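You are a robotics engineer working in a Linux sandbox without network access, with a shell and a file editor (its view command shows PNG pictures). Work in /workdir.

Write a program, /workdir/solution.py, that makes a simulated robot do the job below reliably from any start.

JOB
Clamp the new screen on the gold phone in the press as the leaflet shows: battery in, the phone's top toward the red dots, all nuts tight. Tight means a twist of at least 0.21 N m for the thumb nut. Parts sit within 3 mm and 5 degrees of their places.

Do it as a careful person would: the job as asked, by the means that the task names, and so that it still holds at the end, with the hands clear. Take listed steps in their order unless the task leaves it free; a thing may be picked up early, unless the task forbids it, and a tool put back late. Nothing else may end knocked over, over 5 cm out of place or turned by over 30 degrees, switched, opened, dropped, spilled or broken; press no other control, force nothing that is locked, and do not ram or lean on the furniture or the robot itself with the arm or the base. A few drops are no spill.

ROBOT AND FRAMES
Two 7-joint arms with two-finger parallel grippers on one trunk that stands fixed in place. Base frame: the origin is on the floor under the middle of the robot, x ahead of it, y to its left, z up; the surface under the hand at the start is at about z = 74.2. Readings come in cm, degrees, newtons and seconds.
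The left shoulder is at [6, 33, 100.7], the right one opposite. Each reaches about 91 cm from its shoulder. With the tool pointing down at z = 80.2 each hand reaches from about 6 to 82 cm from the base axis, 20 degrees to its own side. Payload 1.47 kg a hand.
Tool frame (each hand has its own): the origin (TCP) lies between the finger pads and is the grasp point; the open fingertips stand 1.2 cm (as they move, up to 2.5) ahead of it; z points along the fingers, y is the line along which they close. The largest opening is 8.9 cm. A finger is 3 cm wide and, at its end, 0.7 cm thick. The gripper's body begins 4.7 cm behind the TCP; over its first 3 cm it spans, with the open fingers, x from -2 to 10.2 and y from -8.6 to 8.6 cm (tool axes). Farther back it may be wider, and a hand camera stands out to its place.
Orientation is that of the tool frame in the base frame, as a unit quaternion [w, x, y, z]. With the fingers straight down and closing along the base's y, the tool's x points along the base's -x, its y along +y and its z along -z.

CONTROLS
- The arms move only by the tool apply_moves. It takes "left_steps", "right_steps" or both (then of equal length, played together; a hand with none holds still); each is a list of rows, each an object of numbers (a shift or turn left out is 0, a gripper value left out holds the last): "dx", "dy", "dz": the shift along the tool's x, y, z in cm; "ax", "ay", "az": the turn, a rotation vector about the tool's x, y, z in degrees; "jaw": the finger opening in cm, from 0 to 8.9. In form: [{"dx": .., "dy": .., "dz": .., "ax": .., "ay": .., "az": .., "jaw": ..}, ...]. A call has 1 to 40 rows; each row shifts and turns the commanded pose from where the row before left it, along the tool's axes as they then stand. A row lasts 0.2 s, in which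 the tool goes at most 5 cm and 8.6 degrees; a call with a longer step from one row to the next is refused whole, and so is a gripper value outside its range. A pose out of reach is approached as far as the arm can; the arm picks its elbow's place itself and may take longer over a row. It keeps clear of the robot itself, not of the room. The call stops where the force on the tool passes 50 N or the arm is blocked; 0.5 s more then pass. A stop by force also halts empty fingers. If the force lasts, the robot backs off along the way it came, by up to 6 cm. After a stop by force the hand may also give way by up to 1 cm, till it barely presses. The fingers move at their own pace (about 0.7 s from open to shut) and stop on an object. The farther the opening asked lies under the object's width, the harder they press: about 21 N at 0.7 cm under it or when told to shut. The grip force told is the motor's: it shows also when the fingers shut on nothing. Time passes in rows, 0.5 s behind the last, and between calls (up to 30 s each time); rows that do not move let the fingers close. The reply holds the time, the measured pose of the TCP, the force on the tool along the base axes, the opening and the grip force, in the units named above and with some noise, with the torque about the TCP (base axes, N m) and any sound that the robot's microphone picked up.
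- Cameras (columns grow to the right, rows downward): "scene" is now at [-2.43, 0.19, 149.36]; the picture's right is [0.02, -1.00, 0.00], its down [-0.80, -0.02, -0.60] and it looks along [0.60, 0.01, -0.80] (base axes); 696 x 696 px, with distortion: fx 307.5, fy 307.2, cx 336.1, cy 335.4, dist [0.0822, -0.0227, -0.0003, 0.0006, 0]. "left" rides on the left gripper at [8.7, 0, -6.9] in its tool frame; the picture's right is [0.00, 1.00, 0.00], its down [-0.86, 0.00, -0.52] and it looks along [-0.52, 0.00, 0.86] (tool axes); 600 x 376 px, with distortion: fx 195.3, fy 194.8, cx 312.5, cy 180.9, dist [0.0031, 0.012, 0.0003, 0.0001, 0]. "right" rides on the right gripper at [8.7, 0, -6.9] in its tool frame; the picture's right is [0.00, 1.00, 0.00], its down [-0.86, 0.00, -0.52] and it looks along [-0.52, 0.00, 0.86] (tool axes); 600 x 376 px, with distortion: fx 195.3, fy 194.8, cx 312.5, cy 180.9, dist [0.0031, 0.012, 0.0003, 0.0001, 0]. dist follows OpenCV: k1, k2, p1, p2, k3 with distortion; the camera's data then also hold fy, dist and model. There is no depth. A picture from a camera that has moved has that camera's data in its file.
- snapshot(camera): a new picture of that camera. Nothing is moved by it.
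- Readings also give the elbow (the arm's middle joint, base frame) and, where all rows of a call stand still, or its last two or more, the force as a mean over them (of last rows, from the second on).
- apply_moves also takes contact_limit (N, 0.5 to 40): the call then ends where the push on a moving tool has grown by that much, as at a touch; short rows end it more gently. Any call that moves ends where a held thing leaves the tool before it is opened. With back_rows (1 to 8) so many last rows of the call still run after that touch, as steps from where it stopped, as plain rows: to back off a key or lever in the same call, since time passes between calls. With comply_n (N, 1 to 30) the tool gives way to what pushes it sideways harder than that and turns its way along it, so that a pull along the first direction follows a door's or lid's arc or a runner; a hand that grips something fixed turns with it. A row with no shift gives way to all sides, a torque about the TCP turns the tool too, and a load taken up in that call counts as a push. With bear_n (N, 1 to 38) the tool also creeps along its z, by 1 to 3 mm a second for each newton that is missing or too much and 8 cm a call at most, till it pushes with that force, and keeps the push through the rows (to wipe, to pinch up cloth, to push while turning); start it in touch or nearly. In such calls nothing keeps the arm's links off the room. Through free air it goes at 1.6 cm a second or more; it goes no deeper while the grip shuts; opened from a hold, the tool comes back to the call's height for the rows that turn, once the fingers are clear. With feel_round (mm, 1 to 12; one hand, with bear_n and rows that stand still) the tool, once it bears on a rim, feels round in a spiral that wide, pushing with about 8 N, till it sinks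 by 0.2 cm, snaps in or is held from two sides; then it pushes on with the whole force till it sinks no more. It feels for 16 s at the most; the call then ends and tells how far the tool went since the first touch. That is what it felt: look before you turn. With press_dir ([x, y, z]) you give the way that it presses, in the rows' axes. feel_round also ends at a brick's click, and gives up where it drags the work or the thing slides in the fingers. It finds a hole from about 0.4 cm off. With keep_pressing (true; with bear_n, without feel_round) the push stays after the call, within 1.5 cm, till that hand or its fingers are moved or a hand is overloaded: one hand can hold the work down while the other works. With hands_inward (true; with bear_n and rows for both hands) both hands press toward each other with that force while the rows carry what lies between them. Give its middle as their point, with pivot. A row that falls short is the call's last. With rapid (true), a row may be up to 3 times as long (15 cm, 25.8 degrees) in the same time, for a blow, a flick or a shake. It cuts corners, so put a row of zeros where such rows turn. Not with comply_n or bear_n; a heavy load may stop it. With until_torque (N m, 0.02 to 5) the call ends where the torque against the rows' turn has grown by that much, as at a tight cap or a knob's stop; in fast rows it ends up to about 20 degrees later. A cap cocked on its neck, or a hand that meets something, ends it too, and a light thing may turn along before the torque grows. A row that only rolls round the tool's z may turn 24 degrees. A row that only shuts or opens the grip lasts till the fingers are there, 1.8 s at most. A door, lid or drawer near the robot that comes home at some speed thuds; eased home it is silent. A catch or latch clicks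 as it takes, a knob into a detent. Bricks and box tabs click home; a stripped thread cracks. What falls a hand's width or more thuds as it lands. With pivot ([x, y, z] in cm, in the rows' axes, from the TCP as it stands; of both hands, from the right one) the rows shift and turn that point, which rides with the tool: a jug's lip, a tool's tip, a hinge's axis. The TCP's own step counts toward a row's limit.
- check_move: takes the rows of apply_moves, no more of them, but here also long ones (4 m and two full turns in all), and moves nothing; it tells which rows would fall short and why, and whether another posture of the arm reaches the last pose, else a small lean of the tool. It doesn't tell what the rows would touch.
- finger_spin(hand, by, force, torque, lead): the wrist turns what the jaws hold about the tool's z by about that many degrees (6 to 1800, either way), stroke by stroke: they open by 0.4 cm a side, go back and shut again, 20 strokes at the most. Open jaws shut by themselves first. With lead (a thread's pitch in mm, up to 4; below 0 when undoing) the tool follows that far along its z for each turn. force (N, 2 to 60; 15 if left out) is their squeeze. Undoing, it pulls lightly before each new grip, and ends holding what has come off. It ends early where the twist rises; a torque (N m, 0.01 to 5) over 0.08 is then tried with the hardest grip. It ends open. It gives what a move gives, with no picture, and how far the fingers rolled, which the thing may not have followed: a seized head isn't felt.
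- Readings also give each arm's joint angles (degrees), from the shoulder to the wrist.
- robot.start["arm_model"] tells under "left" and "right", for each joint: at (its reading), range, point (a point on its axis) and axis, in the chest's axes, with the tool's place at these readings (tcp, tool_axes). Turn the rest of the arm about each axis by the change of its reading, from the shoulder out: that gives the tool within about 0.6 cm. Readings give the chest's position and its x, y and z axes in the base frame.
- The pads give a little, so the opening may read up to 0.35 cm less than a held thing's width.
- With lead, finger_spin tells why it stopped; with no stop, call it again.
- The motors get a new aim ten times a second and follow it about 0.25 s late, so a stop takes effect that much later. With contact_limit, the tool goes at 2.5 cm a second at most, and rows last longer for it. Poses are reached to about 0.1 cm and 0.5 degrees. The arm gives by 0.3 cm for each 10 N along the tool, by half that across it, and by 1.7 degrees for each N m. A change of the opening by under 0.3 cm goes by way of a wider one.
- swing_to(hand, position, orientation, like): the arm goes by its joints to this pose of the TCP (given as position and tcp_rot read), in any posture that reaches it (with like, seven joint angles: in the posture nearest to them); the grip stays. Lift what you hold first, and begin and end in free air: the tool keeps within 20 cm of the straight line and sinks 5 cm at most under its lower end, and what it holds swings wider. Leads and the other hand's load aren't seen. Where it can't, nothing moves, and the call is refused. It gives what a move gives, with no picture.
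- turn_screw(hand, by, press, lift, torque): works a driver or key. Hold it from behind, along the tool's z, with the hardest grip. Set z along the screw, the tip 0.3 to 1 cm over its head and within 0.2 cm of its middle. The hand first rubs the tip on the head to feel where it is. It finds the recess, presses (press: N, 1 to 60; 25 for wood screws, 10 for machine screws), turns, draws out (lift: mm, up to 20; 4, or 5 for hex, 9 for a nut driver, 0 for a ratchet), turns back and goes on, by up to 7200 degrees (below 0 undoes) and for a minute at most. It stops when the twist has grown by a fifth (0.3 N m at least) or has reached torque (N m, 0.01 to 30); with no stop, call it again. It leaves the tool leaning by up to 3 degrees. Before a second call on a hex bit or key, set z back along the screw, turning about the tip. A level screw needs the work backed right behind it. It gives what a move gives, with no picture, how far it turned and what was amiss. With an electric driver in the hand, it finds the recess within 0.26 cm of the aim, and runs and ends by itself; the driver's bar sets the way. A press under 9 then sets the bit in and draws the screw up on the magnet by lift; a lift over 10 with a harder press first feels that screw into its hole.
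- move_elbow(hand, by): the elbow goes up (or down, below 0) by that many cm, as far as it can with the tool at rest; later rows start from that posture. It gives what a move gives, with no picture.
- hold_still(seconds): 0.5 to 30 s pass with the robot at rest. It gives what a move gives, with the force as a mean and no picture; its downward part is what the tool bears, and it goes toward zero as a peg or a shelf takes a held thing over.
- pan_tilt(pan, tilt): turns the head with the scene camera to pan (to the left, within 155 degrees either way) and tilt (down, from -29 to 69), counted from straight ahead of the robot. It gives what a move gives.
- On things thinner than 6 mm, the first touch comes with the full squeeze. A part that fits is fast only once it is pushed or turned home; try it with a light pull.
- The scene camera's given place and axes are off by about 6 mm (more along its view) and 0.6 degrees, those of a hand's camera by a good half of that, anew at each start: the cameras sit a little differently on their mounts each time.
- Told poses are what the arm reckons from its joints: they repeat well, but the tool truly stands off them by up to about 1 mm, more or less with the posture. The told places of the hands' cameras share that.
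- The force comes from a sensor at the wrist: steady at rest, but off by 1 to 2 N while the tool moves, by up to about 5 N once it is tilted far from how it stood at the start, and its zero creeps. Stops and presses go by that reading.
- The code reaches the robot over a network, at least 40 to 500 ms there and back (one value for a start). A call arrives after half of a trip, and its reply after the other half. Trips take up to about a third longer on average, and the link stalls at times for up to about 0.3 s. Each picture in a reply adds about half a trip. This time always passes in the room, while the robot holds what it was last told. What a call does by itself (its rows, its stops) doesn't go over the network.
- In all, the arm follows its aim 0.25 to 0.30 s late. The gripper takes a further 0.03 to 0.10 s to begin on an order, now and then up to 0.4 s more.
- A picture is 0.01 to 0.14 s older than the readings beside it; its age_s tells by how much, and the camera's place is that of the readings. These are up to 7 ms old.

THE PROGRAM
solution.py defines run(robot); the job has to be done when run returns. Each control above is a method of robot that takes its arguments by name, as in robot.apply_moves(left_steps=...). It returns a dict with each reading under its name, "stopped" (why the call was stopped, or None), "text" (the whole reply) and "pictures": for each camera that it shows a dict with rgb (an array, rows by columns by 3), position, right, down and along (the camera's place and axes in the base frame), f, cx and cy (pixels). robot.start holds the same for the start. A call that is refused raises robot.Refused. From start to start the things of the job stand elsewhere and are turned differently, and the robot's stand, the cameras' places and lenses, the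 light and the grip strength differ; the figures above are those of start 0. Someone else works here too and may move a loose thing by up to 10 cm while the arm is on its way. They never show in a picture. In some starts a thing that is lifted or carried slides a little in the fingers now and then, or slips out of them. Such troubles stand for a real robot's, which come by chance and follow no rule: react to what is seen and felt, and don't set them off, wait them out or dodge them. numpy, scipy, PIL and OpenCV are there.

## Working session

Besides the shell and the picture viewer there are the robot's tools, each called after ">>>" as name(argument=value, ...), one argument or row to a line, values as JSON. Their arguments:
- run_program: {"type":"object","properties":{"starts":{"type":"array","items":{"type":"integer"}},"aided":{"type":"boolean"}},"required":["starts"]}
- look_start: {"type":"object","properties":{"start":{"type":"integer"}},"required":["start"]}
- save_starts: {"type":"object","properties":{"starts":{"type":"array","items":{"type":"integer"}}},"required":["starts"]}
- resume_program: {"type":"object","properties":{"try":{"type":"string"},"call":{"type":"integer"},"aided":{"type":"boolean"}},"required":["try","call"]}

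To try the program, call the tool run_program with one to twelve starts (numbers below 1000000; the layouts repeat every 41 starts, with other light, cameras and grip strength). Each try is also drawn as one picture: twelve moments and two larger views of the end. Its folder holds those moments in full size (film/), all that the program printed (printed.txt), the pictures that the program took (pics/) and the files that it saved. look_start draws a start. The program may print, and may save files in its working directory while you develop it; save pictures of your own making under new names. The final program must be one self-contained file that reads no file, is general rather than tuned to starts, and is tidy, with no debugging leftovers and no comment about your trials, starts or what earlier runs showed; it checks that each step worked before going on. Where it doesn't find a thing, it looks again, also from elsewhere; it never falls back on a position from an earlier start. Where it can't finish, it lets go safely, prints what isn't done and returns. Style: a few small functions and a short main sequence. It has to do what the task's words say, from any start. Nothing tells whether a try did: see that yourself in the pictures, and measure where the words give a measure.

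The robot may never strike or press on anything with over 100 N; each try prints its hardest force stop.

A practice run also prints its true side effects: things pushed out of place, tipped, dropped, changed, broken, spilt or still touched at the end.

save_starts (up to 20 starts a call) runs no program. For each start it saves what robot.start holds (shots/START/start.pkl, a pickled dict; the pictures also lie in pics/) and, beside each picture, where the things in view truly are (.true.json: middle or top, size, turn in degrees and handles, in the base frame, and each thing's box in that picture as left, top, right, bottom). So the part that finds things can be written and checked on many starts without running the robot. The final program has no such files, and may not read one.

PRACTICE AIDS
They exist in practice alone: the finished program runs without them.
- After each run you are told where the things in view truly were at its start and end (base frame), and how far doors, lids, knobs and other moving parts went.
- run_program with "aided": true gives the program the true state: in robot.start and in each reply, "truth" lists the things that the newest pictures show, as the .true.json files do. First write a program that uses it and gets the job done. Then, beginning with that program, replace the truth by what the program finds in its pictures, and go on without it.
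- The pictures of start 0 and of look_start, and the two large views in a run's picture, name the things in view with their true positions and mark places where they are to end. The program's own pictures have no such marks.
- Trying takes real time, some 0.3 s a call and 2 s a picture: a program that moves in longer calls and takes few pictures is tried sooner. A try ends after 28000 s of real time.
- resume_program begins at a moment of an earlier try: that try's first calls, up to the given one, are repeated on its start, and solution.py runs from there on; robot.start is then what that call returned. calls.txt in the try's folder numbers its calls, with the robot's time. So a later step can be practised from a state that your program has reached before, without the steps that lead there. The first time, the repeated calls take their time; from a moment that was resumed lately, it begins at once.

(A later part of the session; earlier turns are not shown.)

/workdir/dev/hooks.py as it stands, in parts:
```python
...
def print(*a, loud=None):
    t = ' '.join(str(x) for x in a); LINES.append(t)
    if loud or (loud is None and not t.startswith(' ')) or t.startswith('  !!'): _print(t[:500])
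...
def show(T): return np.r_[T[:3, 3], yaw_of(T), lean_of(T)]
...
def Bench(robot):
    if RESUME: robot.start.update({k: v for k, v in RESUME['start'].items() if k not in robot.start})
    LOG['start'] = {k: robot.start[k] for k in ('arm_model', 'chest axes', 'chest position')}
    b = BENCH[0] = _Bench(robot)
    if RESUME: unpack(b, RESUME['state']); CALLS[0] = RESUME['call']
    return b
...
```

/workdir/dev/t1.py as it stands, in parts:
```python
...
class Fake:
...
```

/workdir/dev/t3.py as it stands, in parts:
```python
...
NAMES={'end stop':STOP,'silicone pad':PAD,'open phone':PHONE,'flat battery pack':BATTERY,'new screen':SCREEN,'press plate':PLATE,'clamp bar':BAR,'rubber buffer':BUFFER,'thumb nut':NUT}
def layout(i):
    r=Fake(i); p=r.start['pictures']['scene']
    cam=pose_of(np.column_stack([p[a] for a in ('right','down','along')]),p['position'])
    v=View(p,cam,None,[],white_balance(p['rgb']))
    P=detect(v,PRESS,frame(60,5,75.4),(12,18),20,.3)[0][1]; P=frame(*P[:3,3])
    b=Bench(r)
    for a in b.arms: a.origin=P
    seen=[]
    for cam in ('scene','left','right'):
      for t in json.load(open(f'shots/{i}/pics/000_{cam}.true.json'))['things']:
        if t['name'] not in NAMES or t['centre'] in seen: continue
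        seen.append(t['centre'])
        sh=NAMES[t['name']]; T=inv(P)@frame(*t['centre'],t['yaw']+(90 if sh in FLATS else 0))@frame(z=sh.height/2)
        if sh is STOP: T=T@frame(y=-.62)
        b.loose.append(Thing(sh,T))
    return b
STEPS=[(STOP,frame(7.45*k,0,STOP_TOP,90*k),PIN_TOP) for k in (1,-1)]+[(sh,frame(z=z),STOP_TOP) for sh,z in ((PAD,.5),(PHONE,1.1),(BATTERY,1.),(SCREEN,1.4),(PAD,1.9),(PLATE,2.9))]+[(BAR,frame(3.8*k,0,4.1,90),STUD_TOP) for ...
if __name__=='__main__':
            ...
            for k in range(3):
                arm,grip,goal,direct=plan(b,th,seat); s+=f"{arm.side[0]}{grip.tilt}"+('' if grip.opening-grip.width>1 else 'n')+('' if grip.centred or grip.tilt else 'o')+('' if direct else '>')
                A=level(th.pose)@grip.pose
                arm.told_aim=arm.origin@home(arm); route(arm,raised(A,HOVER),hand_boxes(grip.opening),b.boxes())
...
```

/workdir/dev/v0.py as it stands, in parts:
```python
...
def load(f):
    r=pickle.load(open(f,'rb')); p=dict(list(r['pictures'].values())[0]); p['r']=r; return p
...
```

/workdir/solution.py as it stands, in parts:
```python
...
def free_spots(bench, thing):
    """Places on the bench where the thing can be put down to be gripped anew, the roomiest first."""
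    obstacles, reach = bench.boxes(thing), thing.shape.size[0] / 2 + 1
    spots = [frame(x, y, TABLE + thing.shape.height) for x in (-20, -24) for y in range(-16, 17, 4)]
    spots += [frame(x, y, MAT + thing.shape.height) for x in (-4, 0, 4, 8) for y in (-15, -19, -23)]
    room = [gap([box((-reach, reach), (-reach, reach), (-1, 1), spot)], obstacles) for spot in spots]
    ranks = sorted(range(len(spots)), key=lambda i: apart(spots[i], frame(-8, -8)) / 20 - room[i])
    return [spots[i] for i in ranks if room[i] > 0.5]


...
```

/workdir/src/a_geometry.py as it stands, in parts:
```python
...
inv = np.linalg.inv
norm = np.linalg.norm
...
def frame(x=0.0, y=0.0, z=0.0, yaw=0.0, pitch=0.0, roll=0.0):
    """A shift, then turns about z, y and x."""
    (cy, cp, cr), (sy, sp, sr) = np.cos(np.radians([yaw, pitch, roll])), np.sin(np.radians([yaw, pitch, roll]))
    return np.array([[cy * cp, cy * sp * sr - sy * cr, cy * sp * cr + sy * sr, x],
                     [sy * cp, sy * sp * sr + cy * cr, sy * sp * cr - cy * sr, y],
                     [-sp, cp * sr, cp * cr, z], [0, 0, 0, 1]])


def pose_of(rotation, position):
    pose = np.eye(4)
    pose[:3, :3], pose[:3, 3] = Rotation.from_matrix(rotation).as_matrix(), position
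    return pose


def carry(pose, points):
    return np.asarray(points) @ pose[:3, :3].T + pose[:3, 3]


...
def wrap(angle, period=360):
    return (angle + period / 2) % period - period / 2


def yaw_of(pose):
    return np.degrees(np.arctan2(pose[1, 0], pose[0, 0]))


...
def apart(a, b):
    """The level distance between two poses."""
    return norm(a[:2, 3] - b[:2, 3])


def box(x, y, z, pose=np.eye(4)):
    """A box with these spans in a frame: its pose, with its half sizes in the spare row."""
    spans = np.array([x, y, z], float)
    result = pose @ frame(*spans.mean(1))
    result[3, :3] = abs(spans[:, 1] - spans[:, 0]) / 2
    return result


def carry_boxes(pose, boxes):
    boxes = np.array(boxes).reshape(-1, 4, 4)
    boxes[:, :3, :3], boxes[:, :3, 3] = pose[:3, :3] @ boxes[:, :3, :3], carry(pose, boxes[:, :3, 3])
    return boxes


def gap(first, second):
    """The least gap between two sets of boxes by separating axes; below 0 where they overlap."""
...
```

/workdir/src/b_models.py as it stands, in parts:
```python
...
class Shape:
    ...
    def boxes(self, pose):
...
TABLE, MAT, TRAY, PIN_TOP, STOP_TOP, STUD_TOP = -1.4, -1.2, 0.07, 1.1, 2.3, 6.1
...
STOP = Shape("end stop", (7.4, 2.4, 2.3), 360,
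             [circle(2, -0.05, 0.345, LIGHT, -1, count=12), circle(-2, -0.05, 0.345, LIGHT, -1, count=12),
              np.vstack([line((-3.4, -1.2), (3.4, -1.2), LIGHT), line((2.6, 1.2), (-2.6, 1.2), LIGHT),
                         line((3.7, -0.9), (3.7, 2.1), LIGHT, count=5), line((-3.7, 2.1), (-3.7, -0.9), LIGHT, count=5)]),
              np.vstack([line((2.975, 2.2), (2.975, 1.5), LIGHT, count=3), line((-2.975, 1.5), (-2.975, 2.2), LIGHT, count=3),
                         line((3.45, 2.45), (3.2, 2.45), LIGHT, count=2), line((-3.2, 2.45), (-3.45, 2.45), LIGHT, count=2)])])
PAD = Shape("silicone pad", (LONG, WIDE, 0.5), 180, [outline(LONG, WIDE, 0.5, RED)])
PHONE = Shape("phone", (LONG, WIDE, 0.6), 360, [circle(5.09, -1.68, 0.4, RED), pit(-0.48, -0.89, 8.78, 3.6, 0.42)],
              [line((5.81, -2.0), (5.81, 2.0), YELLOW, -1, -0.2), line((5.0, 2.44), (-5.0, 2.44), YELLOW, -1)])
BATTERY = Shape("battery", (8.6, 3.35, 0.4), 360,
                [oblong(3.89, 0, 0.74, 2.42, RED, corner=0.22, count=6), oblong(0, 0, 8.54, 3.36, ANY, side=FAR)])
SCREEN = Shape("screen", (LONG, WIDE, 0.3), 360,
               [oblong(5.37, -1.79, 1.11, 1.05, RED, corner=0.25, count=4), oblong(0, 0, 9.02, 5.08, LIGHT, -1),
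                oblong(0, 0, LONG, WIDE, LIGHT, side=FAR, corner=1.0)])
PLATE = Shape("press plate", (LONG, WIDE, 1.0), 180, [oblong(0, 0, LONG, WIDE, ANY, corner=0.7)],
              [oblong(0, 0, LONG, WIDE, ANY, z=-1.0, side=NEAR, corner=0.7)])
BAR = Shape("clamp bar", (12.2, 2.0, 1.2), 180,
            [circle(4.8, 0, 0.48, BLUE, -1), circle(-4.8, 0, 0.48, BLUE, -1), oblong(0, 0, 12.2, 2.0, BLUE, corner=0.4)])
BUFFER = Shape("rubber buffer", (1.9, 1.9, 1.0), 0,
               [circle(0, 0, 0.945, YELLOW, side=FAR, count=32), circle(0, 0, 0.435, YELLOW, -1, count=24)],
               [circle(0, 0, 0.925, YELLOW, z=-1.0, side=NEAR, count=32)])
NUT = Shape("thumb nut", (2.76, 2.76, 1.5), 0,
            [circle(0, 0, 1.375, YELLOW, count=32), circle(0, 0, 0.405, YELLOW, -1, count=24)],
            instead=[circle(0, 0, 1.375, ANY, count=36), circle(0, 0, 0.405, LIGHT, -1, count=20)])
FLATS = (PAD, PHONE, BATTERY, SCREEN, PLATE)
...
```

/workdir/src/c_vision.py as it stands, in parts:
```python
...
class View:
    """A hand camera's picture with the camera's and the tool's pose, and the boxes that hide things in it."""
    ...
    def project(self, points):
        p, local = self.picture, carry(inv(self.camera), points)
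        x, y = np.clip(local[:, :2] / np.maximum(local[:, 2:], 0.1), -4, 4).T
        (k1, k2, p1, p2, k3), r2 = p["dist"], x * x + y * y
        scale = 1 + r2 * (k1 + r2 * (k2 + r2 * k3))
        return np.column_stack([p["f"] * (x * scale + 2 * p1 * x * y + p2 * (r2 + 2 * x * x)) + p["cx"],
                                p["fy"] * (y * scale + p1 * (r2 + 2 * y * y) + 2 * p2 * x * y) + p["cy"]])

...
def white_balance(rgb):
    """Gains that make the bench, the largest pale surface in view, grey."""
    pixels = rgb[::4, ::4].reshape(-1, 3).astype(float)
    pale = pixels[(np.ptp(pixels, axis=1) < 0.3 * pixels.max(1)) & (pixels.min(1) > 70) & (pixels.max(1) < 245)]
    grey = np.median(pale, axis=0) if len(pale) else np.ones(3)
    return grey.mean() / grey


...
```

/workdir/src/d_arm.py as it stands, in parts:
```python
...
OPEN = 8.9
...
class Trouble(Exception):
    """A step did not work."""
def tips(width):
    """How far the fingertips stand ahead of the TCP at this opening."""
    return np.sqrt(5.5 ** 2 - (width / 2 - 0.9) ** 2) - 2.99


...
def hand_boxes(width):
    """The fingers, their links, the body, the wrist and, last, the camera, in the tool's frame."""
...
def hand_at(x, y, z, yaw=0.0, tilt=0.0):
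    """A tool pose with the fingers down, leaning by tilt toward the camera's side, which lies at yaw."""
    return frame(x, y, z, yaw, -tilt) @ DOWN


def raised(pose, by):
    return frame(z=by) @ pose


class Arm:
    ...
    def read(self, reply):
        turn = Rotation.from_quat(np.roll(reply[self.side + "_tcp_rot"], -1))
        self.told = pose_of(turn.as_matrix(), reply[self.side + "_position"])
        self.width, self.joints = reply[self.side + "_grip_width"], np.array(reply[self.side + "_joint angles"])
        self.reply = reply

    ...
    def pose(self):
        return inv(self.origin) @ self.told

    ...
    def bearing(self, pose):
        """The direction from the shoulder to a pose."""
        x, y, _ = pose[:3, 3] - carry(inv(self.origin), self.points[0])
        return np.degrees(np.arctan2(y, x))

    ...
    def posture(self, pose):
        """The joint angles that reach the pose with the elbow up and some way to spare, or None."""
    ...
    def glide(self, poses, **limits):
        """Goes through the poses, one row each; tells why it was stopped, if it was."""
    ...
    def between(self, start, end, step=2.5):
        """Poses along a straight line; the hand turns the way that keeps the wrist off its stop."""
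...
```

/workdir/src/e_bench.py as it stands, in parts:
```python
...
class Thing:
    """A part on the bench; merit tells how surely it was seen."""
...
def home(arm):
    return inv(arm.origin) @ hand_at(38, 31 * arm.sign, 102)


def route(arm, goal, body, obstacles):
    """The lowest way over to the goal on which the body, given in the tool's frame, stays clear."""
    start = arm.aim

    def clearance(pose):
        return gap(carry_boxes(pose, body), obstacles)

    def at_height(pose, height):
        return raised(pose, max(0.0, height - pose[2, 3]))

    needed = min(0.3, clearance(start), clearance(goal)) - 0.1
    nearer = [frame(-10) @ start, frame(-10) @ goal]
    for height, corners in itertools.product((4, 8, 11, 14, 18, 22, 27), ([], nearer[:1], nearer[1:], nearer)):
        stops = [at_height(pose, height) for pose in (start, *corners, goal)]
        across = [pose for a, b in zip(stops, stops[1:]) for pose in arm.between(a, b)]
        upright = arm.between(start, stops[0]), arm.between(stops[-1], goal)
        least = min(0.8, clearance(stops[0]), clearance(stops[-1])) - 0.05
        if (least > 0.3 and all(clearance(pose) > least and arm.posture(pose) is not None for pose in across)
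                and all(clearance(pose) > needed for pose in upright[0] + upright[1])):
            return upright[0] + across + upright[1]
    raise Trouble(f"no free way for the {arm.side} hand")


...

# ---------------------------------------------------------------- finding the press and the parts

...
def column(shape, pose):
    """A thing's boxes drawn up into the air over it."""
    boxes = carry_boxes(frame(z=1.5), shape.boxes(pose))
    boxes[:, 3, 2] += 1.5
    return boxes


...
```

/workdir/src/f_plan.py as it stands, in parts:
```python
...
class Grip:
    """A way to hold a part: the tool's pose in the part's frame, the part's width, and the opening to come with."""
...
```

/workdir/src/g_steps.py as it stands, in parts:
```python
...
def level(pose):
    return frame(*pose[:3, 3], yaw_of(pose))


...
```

View /workdir/ov.png

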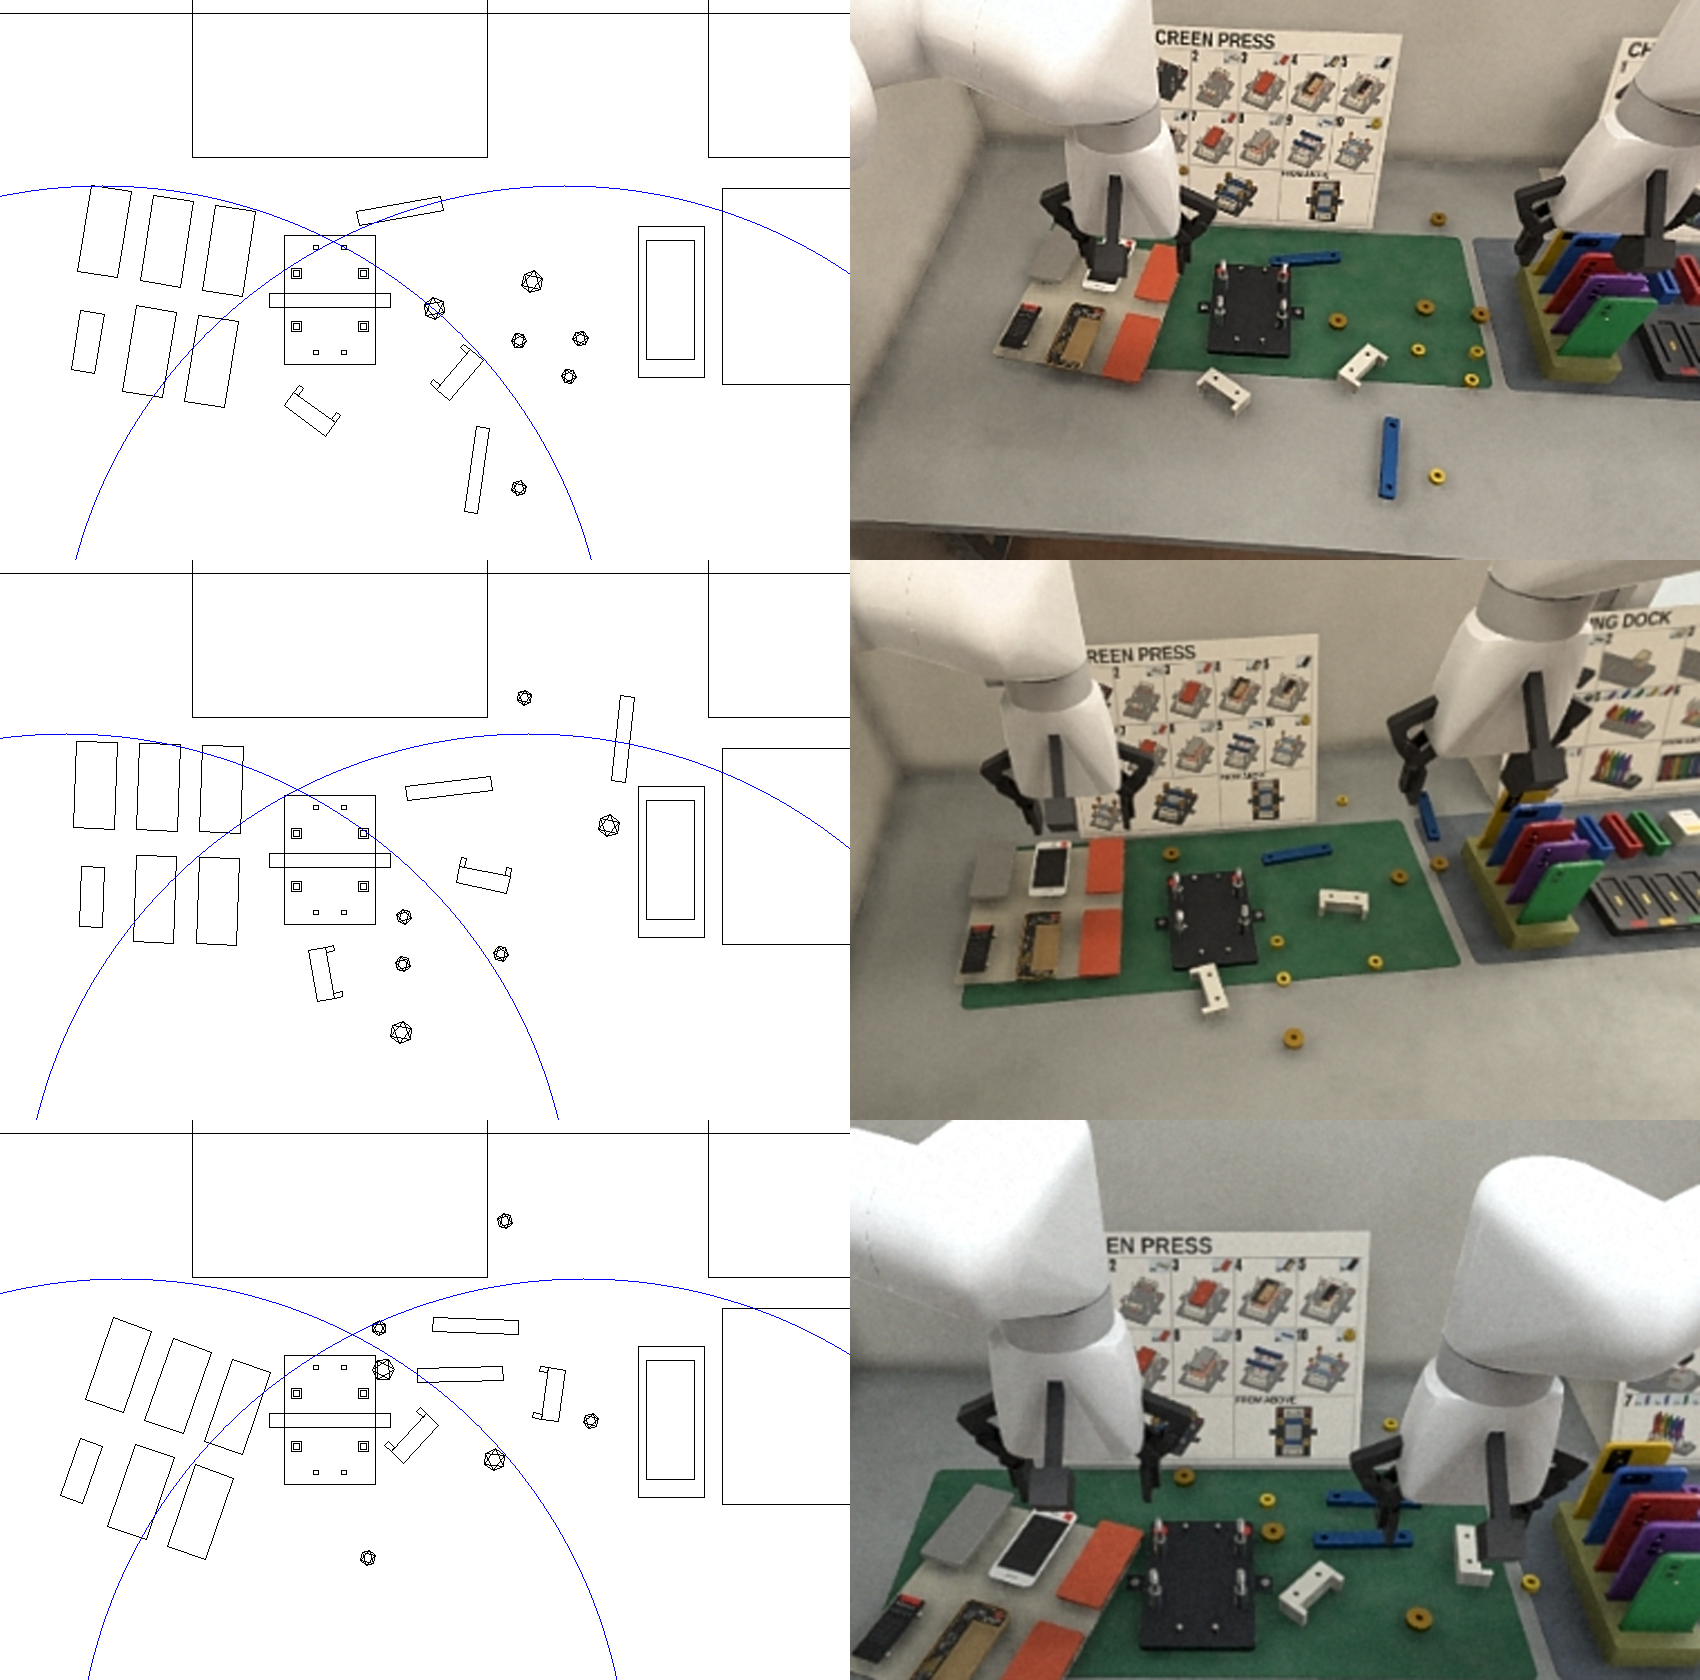

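```bash
cd /workdir && cat > /tmp/d.py <<'E'
exec(open('dev/t3.py').read().split("if __name__")[0])
b=layout(19); th=[t for t in b.loose if t.pose[0,3]>25][0]; ob=b.boxes(th); arm=b.right
for tilt in (16,24,32,40,48):
    out=[]
    for yaw in range(-15,91,15):
        g=Grip((yaw%180,0,0,1.9,.8,0),180 if not 0<=yaw<180 else 0,0,.35); 
        for side in (0,180):
            g=Grip((yaw,0,0,1.9,.8,0),side,tilt*(1 if side==0 else -1),.35); T=frame(*th.pose[:3,3])@g.pose
            out.append(f"{yaw}{'+-'[side>0]}:{min(gap(carry_boxes(raised(T,h),hand_boxes(g.opening)),ob) for h in (0,2.5,5)):.1f}{'R' if arm.posture(T) is not None else ''}{'R' if arm.posture(raised(T,5)) is not None else ''}")
    print(tilt,' '.join(out))
print(hand_at(0,0,0,0,30)[:3,:3])
E
python /tmp/d.py
```

```text
16 -15+:-3.8 -15-:-3.8 0+:-3.1 0-:-3.1 15+:-3.0 15-:-3.4 30+:-3.5 30-:-2.8 45+:-5.2 45-:-2.2 60+:-6.3 60-:-1.7 75+:-4.6 75-:-1.2 90+:-3.5 90-:-0.8
24 -15+:-4.1 -15-:-4.1 0+:-3.1R 0-:-3.1 15+:-2.4R 15-:-2.4 30+:-2.6 30-:-1.7 45+:-3.9 45-:-1.1 60+:-4.8 60-:-0.4 75+:-3.7 75-:-0.1 90+:-3.0 90-:0.3
32 -15+:-3.6RR -15-:-3.6RR 0+:-2.2RR 0-:-2.2 15+:-1.8RR 15-:-1.8 30+:-1.7RR 30-:-1.4RR 45+:-2.6RR 45-:-0.6RR 60+:-3.2 60-:-0.3 75+:-2.9 75-:0.0 90+:-2.4 90-:0.5
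40 -15+:-3.0RR -15-:-3.0RR 0+:-2.0RR 0-:-2.0RR 15+:-1.7RR 15-:-1.7RR 30+:-1.0RR 30-:-1.0RR 45+:-1.2RR 45-:-0.3RR 60+:-1.3 60-:-0.1 75+:-1.2 75-:0.2 90+:-1.2 90-:0.7
48 -15+:-3.2RR -15-:-3.2RR 0+:-2.0RR 0-:-2.0RR 15+:-1.5RR 15-:-1.5RR 30+:-0.7RR 30-:-0.7RR 45+:-0.1RR 45-:-0.1RR 60+:0.1R 60-:0.1R 75+:0.4 75-:0.4 90+:-0.7 90-:-0.7
[[ 0.87 -0.    0.5 ]
 [ 0.   -1.   -0.  ]
 [ 0.5   0.   -0.87]]
```

```bash
cd /workdir && cat > /tmp/all.py <<'E'
exec(open('dev/t3.py').read().split("if __name__")[0])
out={}
for i in range(20):
    r=Fake(i); p=r.start['pictures']['scene']
    cam=pose_of(np.column_stack([p[a] for a in ('right','down','along')]),p['position'])
    v=View(p,cam,None,[],white_balance(p['rgb']))
    b=layout(i); P=b.left.origin
    # register by the tray-independent true parts: list extra yellow blobs
    rgb=v.rgb; m=((rgb[...,0]+rgb[...,1])/2-rgb[...,2]>0.45*rgb.max(2))&(rgb[...,0]>rgb[...,1])&(rgb[...,1]>0.55*rgb[...,0])&(rgb[...,0]>80)
    n,lab,st,c=cv2.connectedComponentsWithStats(m.astype(np.uint8))
    G=np.stack(np.meshgrid(np.arange(-35,38,.2),np.arange(-52,14,.2),[0.]),-1).reshape(-1,3); uv=v.project(carry(P,G))
    ex=[]
    for k in range(1,n):
        if 25<st[k,4]<160:
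            d=norm(uv-c[k],axis=1); g=G[d.argmin()]
            if d.min()<2 and not any(norm(t.pose[:2,3]-g[:2])<2.2 for t in b.loose) and not (g[0]>20 and g[1]>-22) and g[1]>-47: ex.append(g[:2].round(0).tolist())
    out[i]=ex
    print(i,P[:2,3],ex,[(t.shape.name.split()[-1],t.pose[:2,3].round(0).tolist()) for t in b.loose if t.shape not in FLATS and (t.pose[0,3]>14 or t.pose[1,3]<-37 or t.pose[0,3]<-26)])
pickle.dump(out,open('dev/nuts.pkl','wb'))
E
python /tmp/all.py
```

```text
0 [57.6  5. ] [[10.0, -19.0], [-19.0, 4.0]] [('nut', [24.0, -29.0]), ('nut', [17.0, -0.0])]
1 [58.5 -0.4] [[10.0, -12.0]] [('buffer', [-9.0, -41.0]), ('buffer', [16.0, -23.0]), ('nut', [15.0, -7.0])]
2 [62.1  0.5] [] [('buffer', [-27.0, -27.0])]
3 [60.3 -4.6] [] [('bar', [17.0, -42.0]), ('buffer', [23.0, -28.0]), ('nut', [5.0, -40.0])]
4 [59.1  5.3] [] [('nut', [15.0, -14.0])]
5 [62.7 -0.1] [[11.0, -5.0]] [('buffer', [22.0, -31.0]), ('buffer', [17.0, -13.0])]
6 [59.4 15.8] [[-4.0, -12.0]] [('stop', [3.0, -39.0]), ('bar', [-32.0, -15.0])]
7 [58.8 -0.4] [[3.0, -23.0]] []
8 [63.   4.7] [[7.0, -14.0], [-2.0, -17.0]] [('stop', [-0.0, -37.0]), ('bar', [16.0, -39.0])]
9 [58.8  3.2] [[-10.0, -12.0], [-13.0, -27.0]] [('stop', [27.0, -28.0]), ('buffer', [19.0, -26.0])]
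10 [60.  10.1] [[15.0, -26.0], [9.0, -19.0]] [('stop', [-5.0, -38.0]), ('bar', [-22.0, -39.0]), ('buffer', [15.0, -38.0])]
11 [58.8  2.9] [[16.0, -14.0], [14.0, -34.0]] [('bar', [19.0, -33.0]), ('buffer', [-13.0, -39.0])]
12 [57.6  9.2] [[-7.0, -36.0]] [('bar', [21.0, -30.0]), ('buffer', [31.0, -28.0]), ('nut', [14.0, -3.0])]
13 [57.6 -0.1] [[11.0, -9.0], [-5.0, -31.0]] [('bar', [28.0, -30.0]), ('buffer', [17.0, -9.0])]
14 [57.3  4.7] [[-2.0, -13.0], [-12.0, -12.0]] [('buffer', [16.0, -6.0]), ('buffer', [17.0, -38.0]), ('nut', [21.0, -39.0])]
15 [61.5  9.8] [[-15.0, -18.0]] [('stop', [20.0, -26.0]), ('buffer', [14.0, -38.0]), ('nut', [16.0, -19.0])]
16 [62.7  4.7] [[-18.0, -17.0]] [('bar', [-2.0, -37.0]), ('buffer', [16.0, -26.0])]
17 [59.1  5.3] [[12.0, 2.0], [9.0, -40.0]] [('bar', [20.0, -26.0]), ('buffer', [20.0, -31.0]), ('nut', [14.0, -8.0])]
18 [58.5  5.3] [[15.0, 4.0], [-10.0, -11.0]] [('stop', [16.0, -37.0]), ('nut', [-7.0, -40.0])]
19 [58.2  3.2] [[17.0, 3.0]] [('buffer', [-0.0, -37.0]), ('buffer', [28.0, -25.0])]
```

```bash
cd /workdir && cat > src/f_plan.py <<'E'
# ---------------------------------------------------------------- choosing a grip

# For each shape: (direction of the tool's x, place on the part, width, depth of the fingertips, cost).
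HOLDS = {STOP: [(0, 0, 0, 2.4, 1.5, 0), (90, 0, 0.3, 7.4, 1.5, 1)],
         PAD: [(0, 0, 0, 5.84, 0.42, 0)], PHONE: [(0, 0, 0, 5.84, 0.5, 0)], PLATE: [(0, 0, 0, 5.84, 0.8, 0)],
         SCREEN: [(0, 0, 0, 5.84, 0.35, 0)], BATTERY: [(0, 0, 0, 3.35, 0.3, 0)],
         BAR: [(0, x, 0, 2.0, 0.95, abs(x) / 1.5) for x in (0, 1.5, -1.5, 3.5, -3.5)],
         BUFFER: [(yaw, 0, 0, 1.9, 0.8, 0) for yaw in range(0, 180, 15)],
         NUT: [(yaw, 0, 0, 2.76, 1.15, 0) for yaw in range(0, 180, 15)]}
# (tilt of the hand, how far the pads' middle lies beside the part)
LEANS = [(0, 0), (0, 0.9), (0, -0.9), (8, 0.5), (16, 0.9), (24, 0.9), (32, 0.9), (40, 0.9), (48, 0.9),
         (-10, -0.6), (-20, -0.9), (-30, -0.9)]
HOVER = 5.0


class Grip:
    """A way to hold a part. The fingers come at the pose start, opened by room to each side, and hold it at pose,
    both in the part's frame; a bar that they meet askew swings round between them."""

    def __init__(self, hold, side, lean, room, skew):
        (yaw, x, y, self.width, self.depth, cost), (self.tilt, aside) = hold, lean
        height = (1.5 - abs(aside)) * abs(np.sin(np.radians(self.tilt))) - self.depth
        self.yaw, self.centred = yaw + side, not (self.tilt or aside)
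        self.pose = hand_at(x, y, height, self.yaw, self.tilt) @ frame(aside, 0, -tips(self.width))
        self.start = frame(x, y, yaw=skew) @ frame(-x, -y) @ self.pose
        self.opening = min(OPEN, self.width + 2 * room + abs(skew) / 11)
        self.cost = cost + abs(self.tilt) / 10 + (self.tilt < 0) + 1.2 * abs(aside) + 3 * (0.8 - room) + abs(skew) / 7


@functools.cache
def grips_for(shape):
    skews = (0, 22, -22, 45, -45) if shape is BAR else (0,)
    return [Grip(*choice) for choice in itertools.product(HOLDS[shape], (0, 180), LEANS, (0.8, 0.35), skews)]


def awkwardness(arm, tool):
    """How far the wrist is turned from its middle, as a cost."""
    return (wrap(yaw_of(tool) - arm.bearing(tool) / 2) / 110) ** 2


def workable(arm, tool, width, opening, obstacles, rise=HOVER, margin=0.12):
    """Whether the open hand can come straight down to the tool pose and shut to the width there."""
    states = [(0, opening), (0, width), (rise / 2, opening), (rise, opening)]
    return (all(gap(carry_boxes(raised(tool, height), hand_boxes(jaw)), obstacles) > margin for height, jaw in states)
            and all(arm.posture(raised(tool, height)) is not None for height in (0, rise)))


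def ways_to_take(bench, thing, pose, grips, margin=0.12):
    """The arms and grips that can take the thing at this pose, the best first."""
    obstacles, near_arm = bench.boxes(thing), bench.left if pose[1, 3] > -4 else bench.right
    as_it_lies = min(0.0, gap(thing.shape.boxes(pose), obstacles)) - 0.01
    for arm, grip in sorted(itertools.product(bench.arms, grips), key=lambda way: way[1].cost + awkwardness(
            way[0], pose @ way[1].start) + 0.3 * (way[0] is not near_arm)):
        if (gap(thing.shape.boxes(pose @ grip.start @ inv(grip.pose)), obstacles) > as_it_lies
                and workable(arm, pose @ grip.start, grip.width, grip.opening, obstacles, HOVER, margin)):
            yield arm, grip


def best_turn(bench, arm, thing, grip, seat):
    """The seat, turned to the likeness of it that suits the hand best; None if none suits it."""
    obstacles = bench.boxes(thing, *(other for other in bench.placed if other.shape in FLATS))
    rise = max(2.0, STUD_TOP + 1 + thing.shape.height - seat[2, 3])
    turned = sorted((seat @ frame(yaw=yaw) for yaw in range(0, 360, thing.shape.period or 15)),
                    key=lambda pose: awkwardness(arm, pose @ grip.pose))
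    return next((pose for pose in turned
                 if workable(arm, pose @ grip.pose, grip.width, grip.width + 0.8, obstacles, rise)), None)


def direct_way(bench, thing, pose, seat):
    """The arm, grip and seat's pose with which the thing goes from this pose to its seat, or None."""
    grips = [grip for grip in grips_for(thing.shape)
             if grip.centred or thing.shape is not NUT and abs(grip.tilt) <= 16]
    for arm, grip in itertools.islice(ways_to_take(bench, thing, pose, grips), 40):
        goal = best_turn(bench, arm, thing, grip, seat)
        if goal is not None:
            return arm, grip, goal
    return None


def free_spots(bench, thing):
    """Places on the bench where the thing can be put down to be gripped anew, the roomiest first."""
    obstacles, reach = bench.boxes(thing), thing.shape.size[0] / 2 + 1
    spots = [frame(x, y, TABLE + thing.shape.height) for x in (-20, -24) for y in range(-16, 17, 4)]
    spots += [frame(x, y, MAT + thing.shape.height) for x in (-4, 0, 4, 8) for y in (-15, -19, -23)]
    room = [gap([box((-reach, reach), (-reach, reach), (1, 2), spot)], carry_boxes(frame(z=1.2), obstacles[1:])) for spot in spots]
    ranks = sorted(range(len(spots)), key=lambda i: apart(spots[i], frame(-8, -8)) / 20 - room[i])
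    return [spots[i] for i in ranks if room[i] > 0.5]


def plan(bench, thing, seat):
    """An arm, a grip, a goal and whether that is the seat; if not, it is a spot from which the seat can be reached."""
    way = direct_way(bench, thing, thing.pose, seat)
    if way:
        return *way, True
    for margin in (0.12, -0.3, -0.7):
        for arm, grip in itertools.islice(ways_to_take(bench, thing, thing.pose, grips_for(thing.shape), margin), 6):
            for spot, yaw in itertools.product(free_spots(bench, thing)[:6], (0, 45, -45, 90, -90)):
                goal = spot @ frame(yaw=arm.bearing(spot) + yaw - grip.yaw)
                if (workable(arm, goal @ grip.pose, grip.width, grip.width + 0.8, bench.boxes(thing))
                        and direct_way(bench, thing, goal, seat)):
                    return arm, grip, goal, False
    raise Trouble(f"no grip reaches the {thing.shape.name}")
E
python - <<'E'
s=open('src/f_plan.py').read()
s=s.replace("room = [gap([box((-reach, reach), (-reach, reach), (1, 2), spot)], carry_boxes(frame(z=1.2), obstacles[1:])) for spot in spots]","room = [gap([box((-reach, reach), (-reach, reach), (-1, 1), spot)], obstacles) for spot in spots]")
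open('src/f_plan.py','w').write(s)
s=open('dev/t3.py').read()
s=s.replace("A=level(th.pose)@grip.pose","A=level(th.pose)@grip.start; s+='' if np.allclose(grip.start,grip.pose) else 's'")
s=s.replace("('' if grip.opening-grip.width>1 else 'n')","('' if grip.opening-grip.width>1.2 else 'n')")
s=s.replace("    return b\n","    for x,y in pickle.load(open('dev/nuts.pkl','rb')).get(i,[])[:2]: b.loose.append(Thing(NUT,frame(x,y,.2)))\n    return b\n")
open('dev/t3.py','w').write(s)
E
cat > dev/t4.py <<'E'
exec(open('dev/t3.py').read().split("if __name__")[0])
def attempt(b,th,seat,entry):
    s=''
    for k in range(3):
        arm,grip,goal,direct=plan(b,th,seat); A=level(th.pose)@grip.start
        if k==0:
            g=gap(carry_boxes(A,hand_boxes(grip.opening)),b.boxes(th)); s=f"{grip.tilt}"+('' if g>.12 else '*')+('' if np.allclose(grip.start,grip.pose) else 's')
        arm.told_aim=arm.origin@home(arm); route(arm,raised(A,HOVER),hand_boxes(grip.opening),b.boxes())
        arm.told_aim=arm.origin@raised(A,2); held=inv(grip.pose)
        route(arm,raised(goal@grip.pose,entry+.5 if direct else 1.5),hand_boxes(grip.width)+th.shape.boxes(held),b.boxes(th))
        th.pose=goal
        if direct: return s
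if __name__=='__main__':
    sh={'buf':BUFFER,'nut':NUT,'bar':BAR,'stop':STOP}[sys.argv[1]]; px,py=map(float,sys.argv[2:4])
    b=Bench(Fake(0))
    for a in b.arms: a.origin=frame(px,py,75.4)
    seat,g=[(s,g) for k,s,g in STEPS if k is sh][0]
    ys=[-4,-12,-20,-24.5,-26,-28,-32,-38,-41.5]; print('   ',*[f'{y:>7}' for y in ys])
    rng=np.random.default_rng(1)
    for x in (30,27,24,21,18,15,10,0):
        if x+px>89: continue
        row=[]
        for y in ys:
            th=Thing(sh,frame(x,y,MAT+sh.height,rng.uniform(0,360) if sh.period else 0)); b.loose=[th]
            if gap(column(sh,th.pose),b.boxes(th))<.3: row.append('.'); continue
            try: row.append(attempt(b,th,seat,g-seat[2,3]+sh.height))
            except Trouble as e: row.append('ROUTE' if 'free way' in str(e) else 'GRIP')
        print(f'{x:3}',*[f'{r:>7}' for r in row],flush=True)
E
(for a in "buf 58 3" "nut 58 10" "buf 62 0"; do python dev/t4.py $a; done > /tmp/a.txt 2>&1 & for a in "bar 58 3" "stop 58 10" "bar 62 0"; do python dev/t4.py $a; done > /tmp/b.txt 2>&1; wait); cat /tmp/a.txt /tmp/b.txt
```

```text
         -4     -12     -20   -24.5     -26     -28     -32     -38   -41.5
 30       .       .       .     48*      48      32      32      32      32
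 27       .       .       .     48*      40      24      24      24      24
 24       .       .       .     32*      32      16      16      16      16
 21       .       .       .      24       8       8       8       8       8
 18      16      16       0       0       0       0       0       0       0
 15       8       0       0       0       0       0       0       0       0
 10       .       0       0       0       0       0       0       0     -20
  0       .       0       0       0       0       0       0       0     -20
         -4     -12     -20   -24.5     -26     -28     -32     -38   -41.5
 30       .       .       .    GRIP      48      32      32      32      32
 27       .       .       .     48*      40      24      24      24      24
 24       .       .       .     48*      32      24      16      16      16
 21       .       .       .      16      16       8       8       8       8
 18      24      24      24       0       0       0       0       0       0
 15       0       8       0       0       0       0       0       0       0
 10       .       0       0       0       0       0       0       0     -20
  0       .       0       0       0       0       0       0       0     -20
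         -4     -12     -20   -24.5     -26     -28     -32     -38   -41.5
 27       .       .       .     48*      48      32      32      32      32
 24       .       .       .     32*      40      24      24      24      24
 21       .       .       .      32      16      16      16      16      16
 18      24      24      16       8       8       8       8       8       8
 15      16       8       0       0       0       0       0       0   ROUTE
 10       .       0       0       0       0       0       0       0     -20
  0       .       0       0       0       0       0       0       0     -20
         -4     -12     -20   -24.5     -26     -28     -32     -38   -41.5
 30       .       .       .       .       .     40s     32s      32      32
 27       .       .       .       .       .       .      16     16s      16
 24       .       .       .       .       8      16       8     16s   ROUTE
 21       .       .       .      16       .       0      8s       8       8
 18       .       .       .       .       .       0       0       0       0
 15       .       .       0       0       0       0       0       0       0
 10       .       0       0       0       0       0       0       0       .
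  0       .       .       0       0       0       0       0       0    GRIP
         -4     -12     -20   -24.5     -26     -28     -32     -38   -41.5
 30       .       .       .       .       .    GRIP      40      40      32
 27       .       .       .       .       .      48      24      32      24
 24       .       .       .       .      48      24      16      16      16
 21       .       .       .     48*       .      24       8       8      16
 18       .       .       .       .       8      16       0       8      16
 15       0      16       0       8      16     -10      16       8      16
 10       .       0      16      16      16     -10       8      16       .
  0       .       .       0       0       0       8      16      16       .
         -4     -12     -20   -24.5     -26     -28     -32     -38   -41.5
 27       .       .       .       .       .     48s     32s      40      32
 24       .       .       .       .       .       .      16     16s     16s
 21       .       .       .       .      16      16      16     24s      16
 18     40s       .       .       0       .       0     16s       0   ROUTE
 15       .       .       .       .       0       0       0       0   ROUTE
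 10       .       0       0       0       0       0       0       .       .
  0       .       0       0       0       0       0       0       0       .
```

```bash
cd /workdir && python - <<'E'
s=open('src/e_bench.py').read()
a=s.index('def route('); b=s.index('# ---------------------------------------------------------------- finding the press')
s=s[:a]+'''def route(arm, start, goal, body, obstacles):
    """The lowest way over to the goal on which the body, given in the tool's frame, stays clear; empty if none."""
    def clearance(pose):
        return gap(carry_boxes(pose, body), obstacles)

    def at_height(pose, height):
        return raised(pose, max(0.0, height - pose[2, 3]))

    needed = min(0.3, clearance(start), clearance(goal)) - 0.1
    nearer = [frame(-10) @ start, frame(-10) @ goal]
    for height, corners in itertools.product((4, 8, 11, 14, 18, 22, 27), ([], nearer[:1], nearer[1:], nearer)):
        stops = [at_height(pose, height) for pose in (start, *corners, goal)]
        across = [pose for a, b in zip(stops, stops[1:]) for pose in arm.between(a, b)]
        up, down = arm.between(start, stops[0]), arm.between(stops[-1], goal)
        least = min(0.8, clearance(stops[0]), clearance(stops[-1])) - 0.05
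        if (least > 0.3 and all(clearance(pose) > least for pose in across)
                and all(clearance(pose) > needed for pose in up + down)
                and all(arm.posture(pose) is not None for pose in [stops[0], *across])):
            return up + across + down
    return []


def travel(bench, arm, goal, thing=None, load=()):
    """Takes the hand, and the thing in it whose boxes are load, to the goal; the other hand makes room."""
    for other in bench.arms:
        if other is not arm and apart(other.pose, home(other)) > 2:
            travel(bench, other, home(other))
    body, obstacles = [*hand_boxes(round(arm.width, 1)), *load], bench.boxes(thing)
    legs = [route(arm, arm.aim, goal, body, obstacles)]
    if not legs[0]:
        legs = [route(arm, a, b, body, obstacles) for a, b in ((arm.aim, home(arm)), (home(arm), goal))]
    if not all(legs):
        raise Trouble(f"no free way for the {arm.side} hand")
    if arm.glide(sum(legs, [])):
        raise Trouble(arm.reply["stopped"])
    if norm((arm.pose - goal)[:3, 3]) > 0.6:
        raise Trouble(f"the {arm.side} hand fell short")


'''+s[b:]
open('src/e_bench.py','w').write(s)

s=open('src/f_plan.py').read()
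a=s.index('def workable('); b=s.index('def direct_way')
s=s[:a]+'''def workable(arm, shape, grip, tool, opening, obstacles, rise=HOVER, margin=0.12):
    """Whether the hand can come straight down to the tool pose, shut on a part there, and take that away."""
    states = [(0, opening), (0, grip.width), (rise / 2, opening), (rise, opening)]
    body = hand_boxes(opening) + shape.boxes(inv(grip.pose))
    return (all(gap(carry_boxes(raised(tool, height), hand_boxes(jaw)), obstacles) > margin for height, jaw in states)
            and all(arm.posture(raised(tool, height)) is not None for height in (0, rise))
            and route(arm, raised(tool, rise), home(arm), body, obstacles))


def ways_to_take(bench, thing, pose, grips, margin=0.12):
    """The arms and grips that can take the thing at this pose, the best first."""
    obstacles, near_arm = bench.boxes(thing), bench.left if pose[1, 3] > -4 else bench.right
    as_it_lies = min(0.0, gap(thing.shape.boxes(pose), obstacles)) - 0.01
    for arm, grip in sorted(itertools.product(bench.arms, grips), key=lambda way: way[1].cost + awkwardness(
            way[0], pose @ way[1].start) + 0.3 * (way[0] is not near_arm)):
        if (gap(thing.shape.boxes(pose @ grip.start @ inv(grip.pose)), obstacles) > as_it_lies
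                and workable(arm, thing.shape, grip, pose @ grip.start, grip.opening, obstacles, HOVER, margin)):
            yield arm, grip


def best_turn(bench, arm, thing, grip, seat):
    """The seat, turned to the likeness of it that suits the hand best; None if none suits it."""
    obstacles = bench.boxes(thing, *(other for other in bench.placed if other.shape in FLATS))
    rise, lead = max(2.0, STUD_TOP + 1 + thing.shape.height - seat[2, 3]), frame(yaw=-110 * (thing.shape is NUT))
    turned = sorted((seat @ frame(yaw=yaw) for yaw in range(0, 360, thing.shape.period or 15)),
                    key=lambda pose: awkwardness(arm, pose @ lead @ grip.pose))
    return next((pose for pose in turned
                 if workable(arm, thing.shape, grip, pose @ grip.pose, grip.width + 0.8, obstacles, rise)), None)


'''+s[b:]
s=s.replace("workable(arm, goal @ grip.pose, grip.width, grip.width + 0.8, bench.boxes(thing))","workable(arm, thing.shape, grip, goal @ grip.pose, grip.width + 0.8, bench.boxes(thing))")
s=s.replace("for arm, grip in itertools.islice(ways_to_take(bench, thing, pose, grips), 40):","for arm, grip in itertools.islice(ways_to_take(bench, thing, pose, grips), 24):")
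open('src/f_plan.py','w').write(s)
for f in ('dev/t3.py','dev/t4.py'):
    s=open(f).read()
    s=s.replace("arm.told_aim=arm.origin@home(arm); route(arm,raised(A,HOVER)","rt(arm,home(arm),raised(A,HOVER)")
    s=s.replace("arm.told_aim=arm.origin@raised(A,2); held","held").replace("route(arm,raised(goal@","rt(arm,raised(A,2),raised(goal@")
    if f=='dev/t3.py': s=s.replace("def layout(i)","def rt(arm,a,g,body,ob):\n    if not route(arm,a,g,body,ob) and not (route(arm,a,home(arm),body,ob) and route(arm,home(arm),g,body,ob)): raise Trouble('no free way')\ndef layout(i)")
    open(f,'w').write(s)
E
(python dev/t3.py 0 1 2 3 4 5 6 7 8 9 > /tmp/a.txt 2>&1 &  python dev/t3.py 10 11 12 13 14 15 16 17 18 19 > /tmp/b.txt 2>&1; wait); cat /tmp/a.txt /tmp/b.txt | sed 's/pad:l0 pho:l0 bat:l0 scr:l0 pad:l0 pla:l0/-/'
```

```text
0 [57.6  5. ] 4 sto:r0 sto:r0 - bar:r0 bar:r0 buf:r0o buf:l0 buf:r0 buf:r0 nut:l8>r0 nut:l0 nut:r0 nut:r16>r0
1 [58.5 -0.4] 2 sto:r0 sto:r0 - bar:r0 bar:r0 buf:l0 buf:r0 buf:r0 buf:r-10 nut:r0o>r0 nut:r0 nut:l0
2 [62.1  0.5] 4 sto:l0 !!no free way[ -16.3     2.86    0.85 -126.      0.  ] sto:r0 - bar:r8s bar:r0 buf:r0 buf:r0 buf:r0 buf:r0 nut:r0 nut:r0
3 [60.3 -4.6] 3 sto:r0 sto:r0 - bar:r0 bar:r8 buf:r0 buf:r0 buf:r0 buf:r16 nut:r0 nut:r0o>r0
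4 [59.1  5.3] 4 sto:l0 sto:r0 - bar:r0 bar:l0 buf:r8 buf:r0 buf:r0 buf:r0 nut:r0o>l0 nut:r0
5 [62.7 -0.1] 31 sto:r8 sto:r0 - bar:r0 bar:r0 buf:l0 buf:r16 buf:r24>r0 buf:r0 nut:r8>l0 nut:r0 nut:r0
6 [59.4 15.8] 10 sto:l0 sto:r0o - bar:l0 bar:r0 buf:l0 buf:r0 buf:l0 buf:l0 nut:l0 nut:r0 nut:r0>l0
7 [58.8 -0.4] 2 sto:r0 sto:r0 - bar:r0 bar:r0 buf:r0 buf:l0 buf:r0 buf:r0 nut:r0 nut:r0 nut:r0
8 [63.   4.7] 9 sto:l0 sto:r0 - bar:l0 bar:r0 buf:l0 buf:r0 buf:r0 buf:r0 nut:r0>l0 nut:r0 nut:r0 nut:r16>r0
9 [58.8  3.2] 2 sto:r0 sto:r32>r0 - bar:r0o bar:r0 buf:l0 buf:l0 buf:r0o buf:r0 nut:r0 nut:r0 nut:r0 nut:r0
10 [60.  10.1] 6 sto:l0 sto:r0o - bar:l0 bar:l0 buf:l0 buf:r0 buf:r0 buf:r0 nut:r0o>l0 nut:r0 nut:r0 nut:r0
11 [58.8  2.9] 3 sto:r0 sto:r0 - bar:r0 bar:r8s buf:r0 buf:r0 buf:r0 buf:r0 nut:r0 nut:r0o>r0 nut:r0 nut:r0
12 [57.6  9.2] 4 sto:l0 sto:r0 - bar:r0 bar:r8 buf:l0 buf:l0 buf:r0 buf:r40>r0 nut:l0 nut:r0 nut:r0
13 [57.6 -0.1] 3 sto:l0 sto:r0 - bar:r0 bar:r16 buf:r0o buf:r0 buf:r0 buf:r0 nut:r0 nut:r0 nut:r0 nut:r0
14 [57.3  4.7] 4 sto:l0 sto:r0 - bar:l0 bar:r0 buf:l0o buf:r16 buf:r0 buf:r0 nut:r0 nut:r0 nut:r0 nut:r8>r0
15 [61.5  9.8] 6 sto:l0 sto:r16n - bar:l0 bar:r0 buf:l8 buf:r0 buf:l0 buf:r0 nut:r16>l0 nut:r0 nut:r0
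16 [62.7  4.7] 6 sto:l0 sto:l0 - bar:r0 bar:r0 buf:l0o buf:r0 buf:r0 buf:r8 nut:r8>l0 nut:r0 nut:r0
17 [59.1  5.3] 4 sto:l0 sto:r0 - bar:r0 bar:r8 buf:l0 buf:r0 buf:r0 buf:r8 nut:l0 nut:r8>r0 nut:r0 nut:r0o>r0
18 [58.5  5.3] 3 sto:l0 sto:r0 - bar:r0 bar:r0 buf:r8 buf:r0 buf:l0o buf:r0 nut:l0 nut:r0 nut:r0 nut:r0o>r0
19 [58.2  3.2] 5 sto:r0 sto:r0 - bar:r0 bar:r0 buf:r0 buf:r0 buf:r48>r0 buf:r0 nut:r0o>r0 nut:r0 nut:l8>r0
```

```bash
cd /workdir && cat > /tmp/d.py <<'E'
exec(open('dev/t3.py').read().split("if __name__")[0])
b=layout(2); shape,seat,g=STEPS[0]; th=min([t for t in b.loose if t.shape is shape],key=lambda t:apart(t.pose,seat))
arm,grip,goal,direct=plan(b,th,seat); print(show(goal@grip.pose),grip.yaw,grip.width)
body=hand_boxes(grip.width)+shape.boxes(inv(grip.pose)); ob=b.boxes(th)
for h in np.arange(0,14,1.): 
    T=raised(goal@grip.pose,h); print(h,round(T[2,3],1),round(gap(carry_boxes(T,body),ob),2),arm.posture(T))
A=th.pose@grip.start
print(len(route(arm,home(arm),raised(A,5),hand_boxes(grip.opening),b.boxes())),len(route(arm,raised(A,2),home(arm),body,ob)),len(route(arm,home(arm),raised(goal@grip.pose,1.6),body,ob)))
E
python /tmp/d.py
```

```text
[  7.15  -0.     2.54 180.     0.  ] 90 7.4
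0.0 2.5 -1.1 [  27.24   65.53    0.     46.1     0.01   68.36 -152.79]
1.0 3.5 -0.1 [  27.24   64.82    0.     45.76    0.01   69.42 -152.79]
2.0 4.5 0.48 [  27.24   64.18    0.     45.28    0.01   70.54 -152.79]
3.0 5.5 0.48 [  27.24   63.63    0.     44.64    0.01   71.72 -152.79]
4.0 6.5 0.82 [  27.24   63.17    0.     43.83    0.01   72.99 -152.79]
5.0 7.5 0.82 [  27.24   62.82    0.     42.84    0.01   74.33 -152.79]
6.0 8.5 0.82 [  27.24   62.58    0.     41.65    0.01   75.77 -152.79]
7.0 9.5 0.9 [  27.24   62.47    0.     40.21    0.01   77.31 -152.79]
8.0 10.5 1.9 [  27.24   62.53    0.     38.47    0.01   78.98 -152.79]
9.0 11.5 2.9 None
10.0 12.5 3.0 None
11.0 13.5 3.0 None
12.0 14.5 3.0 None
13.0 15.5 3.0 None
17 17 0
```

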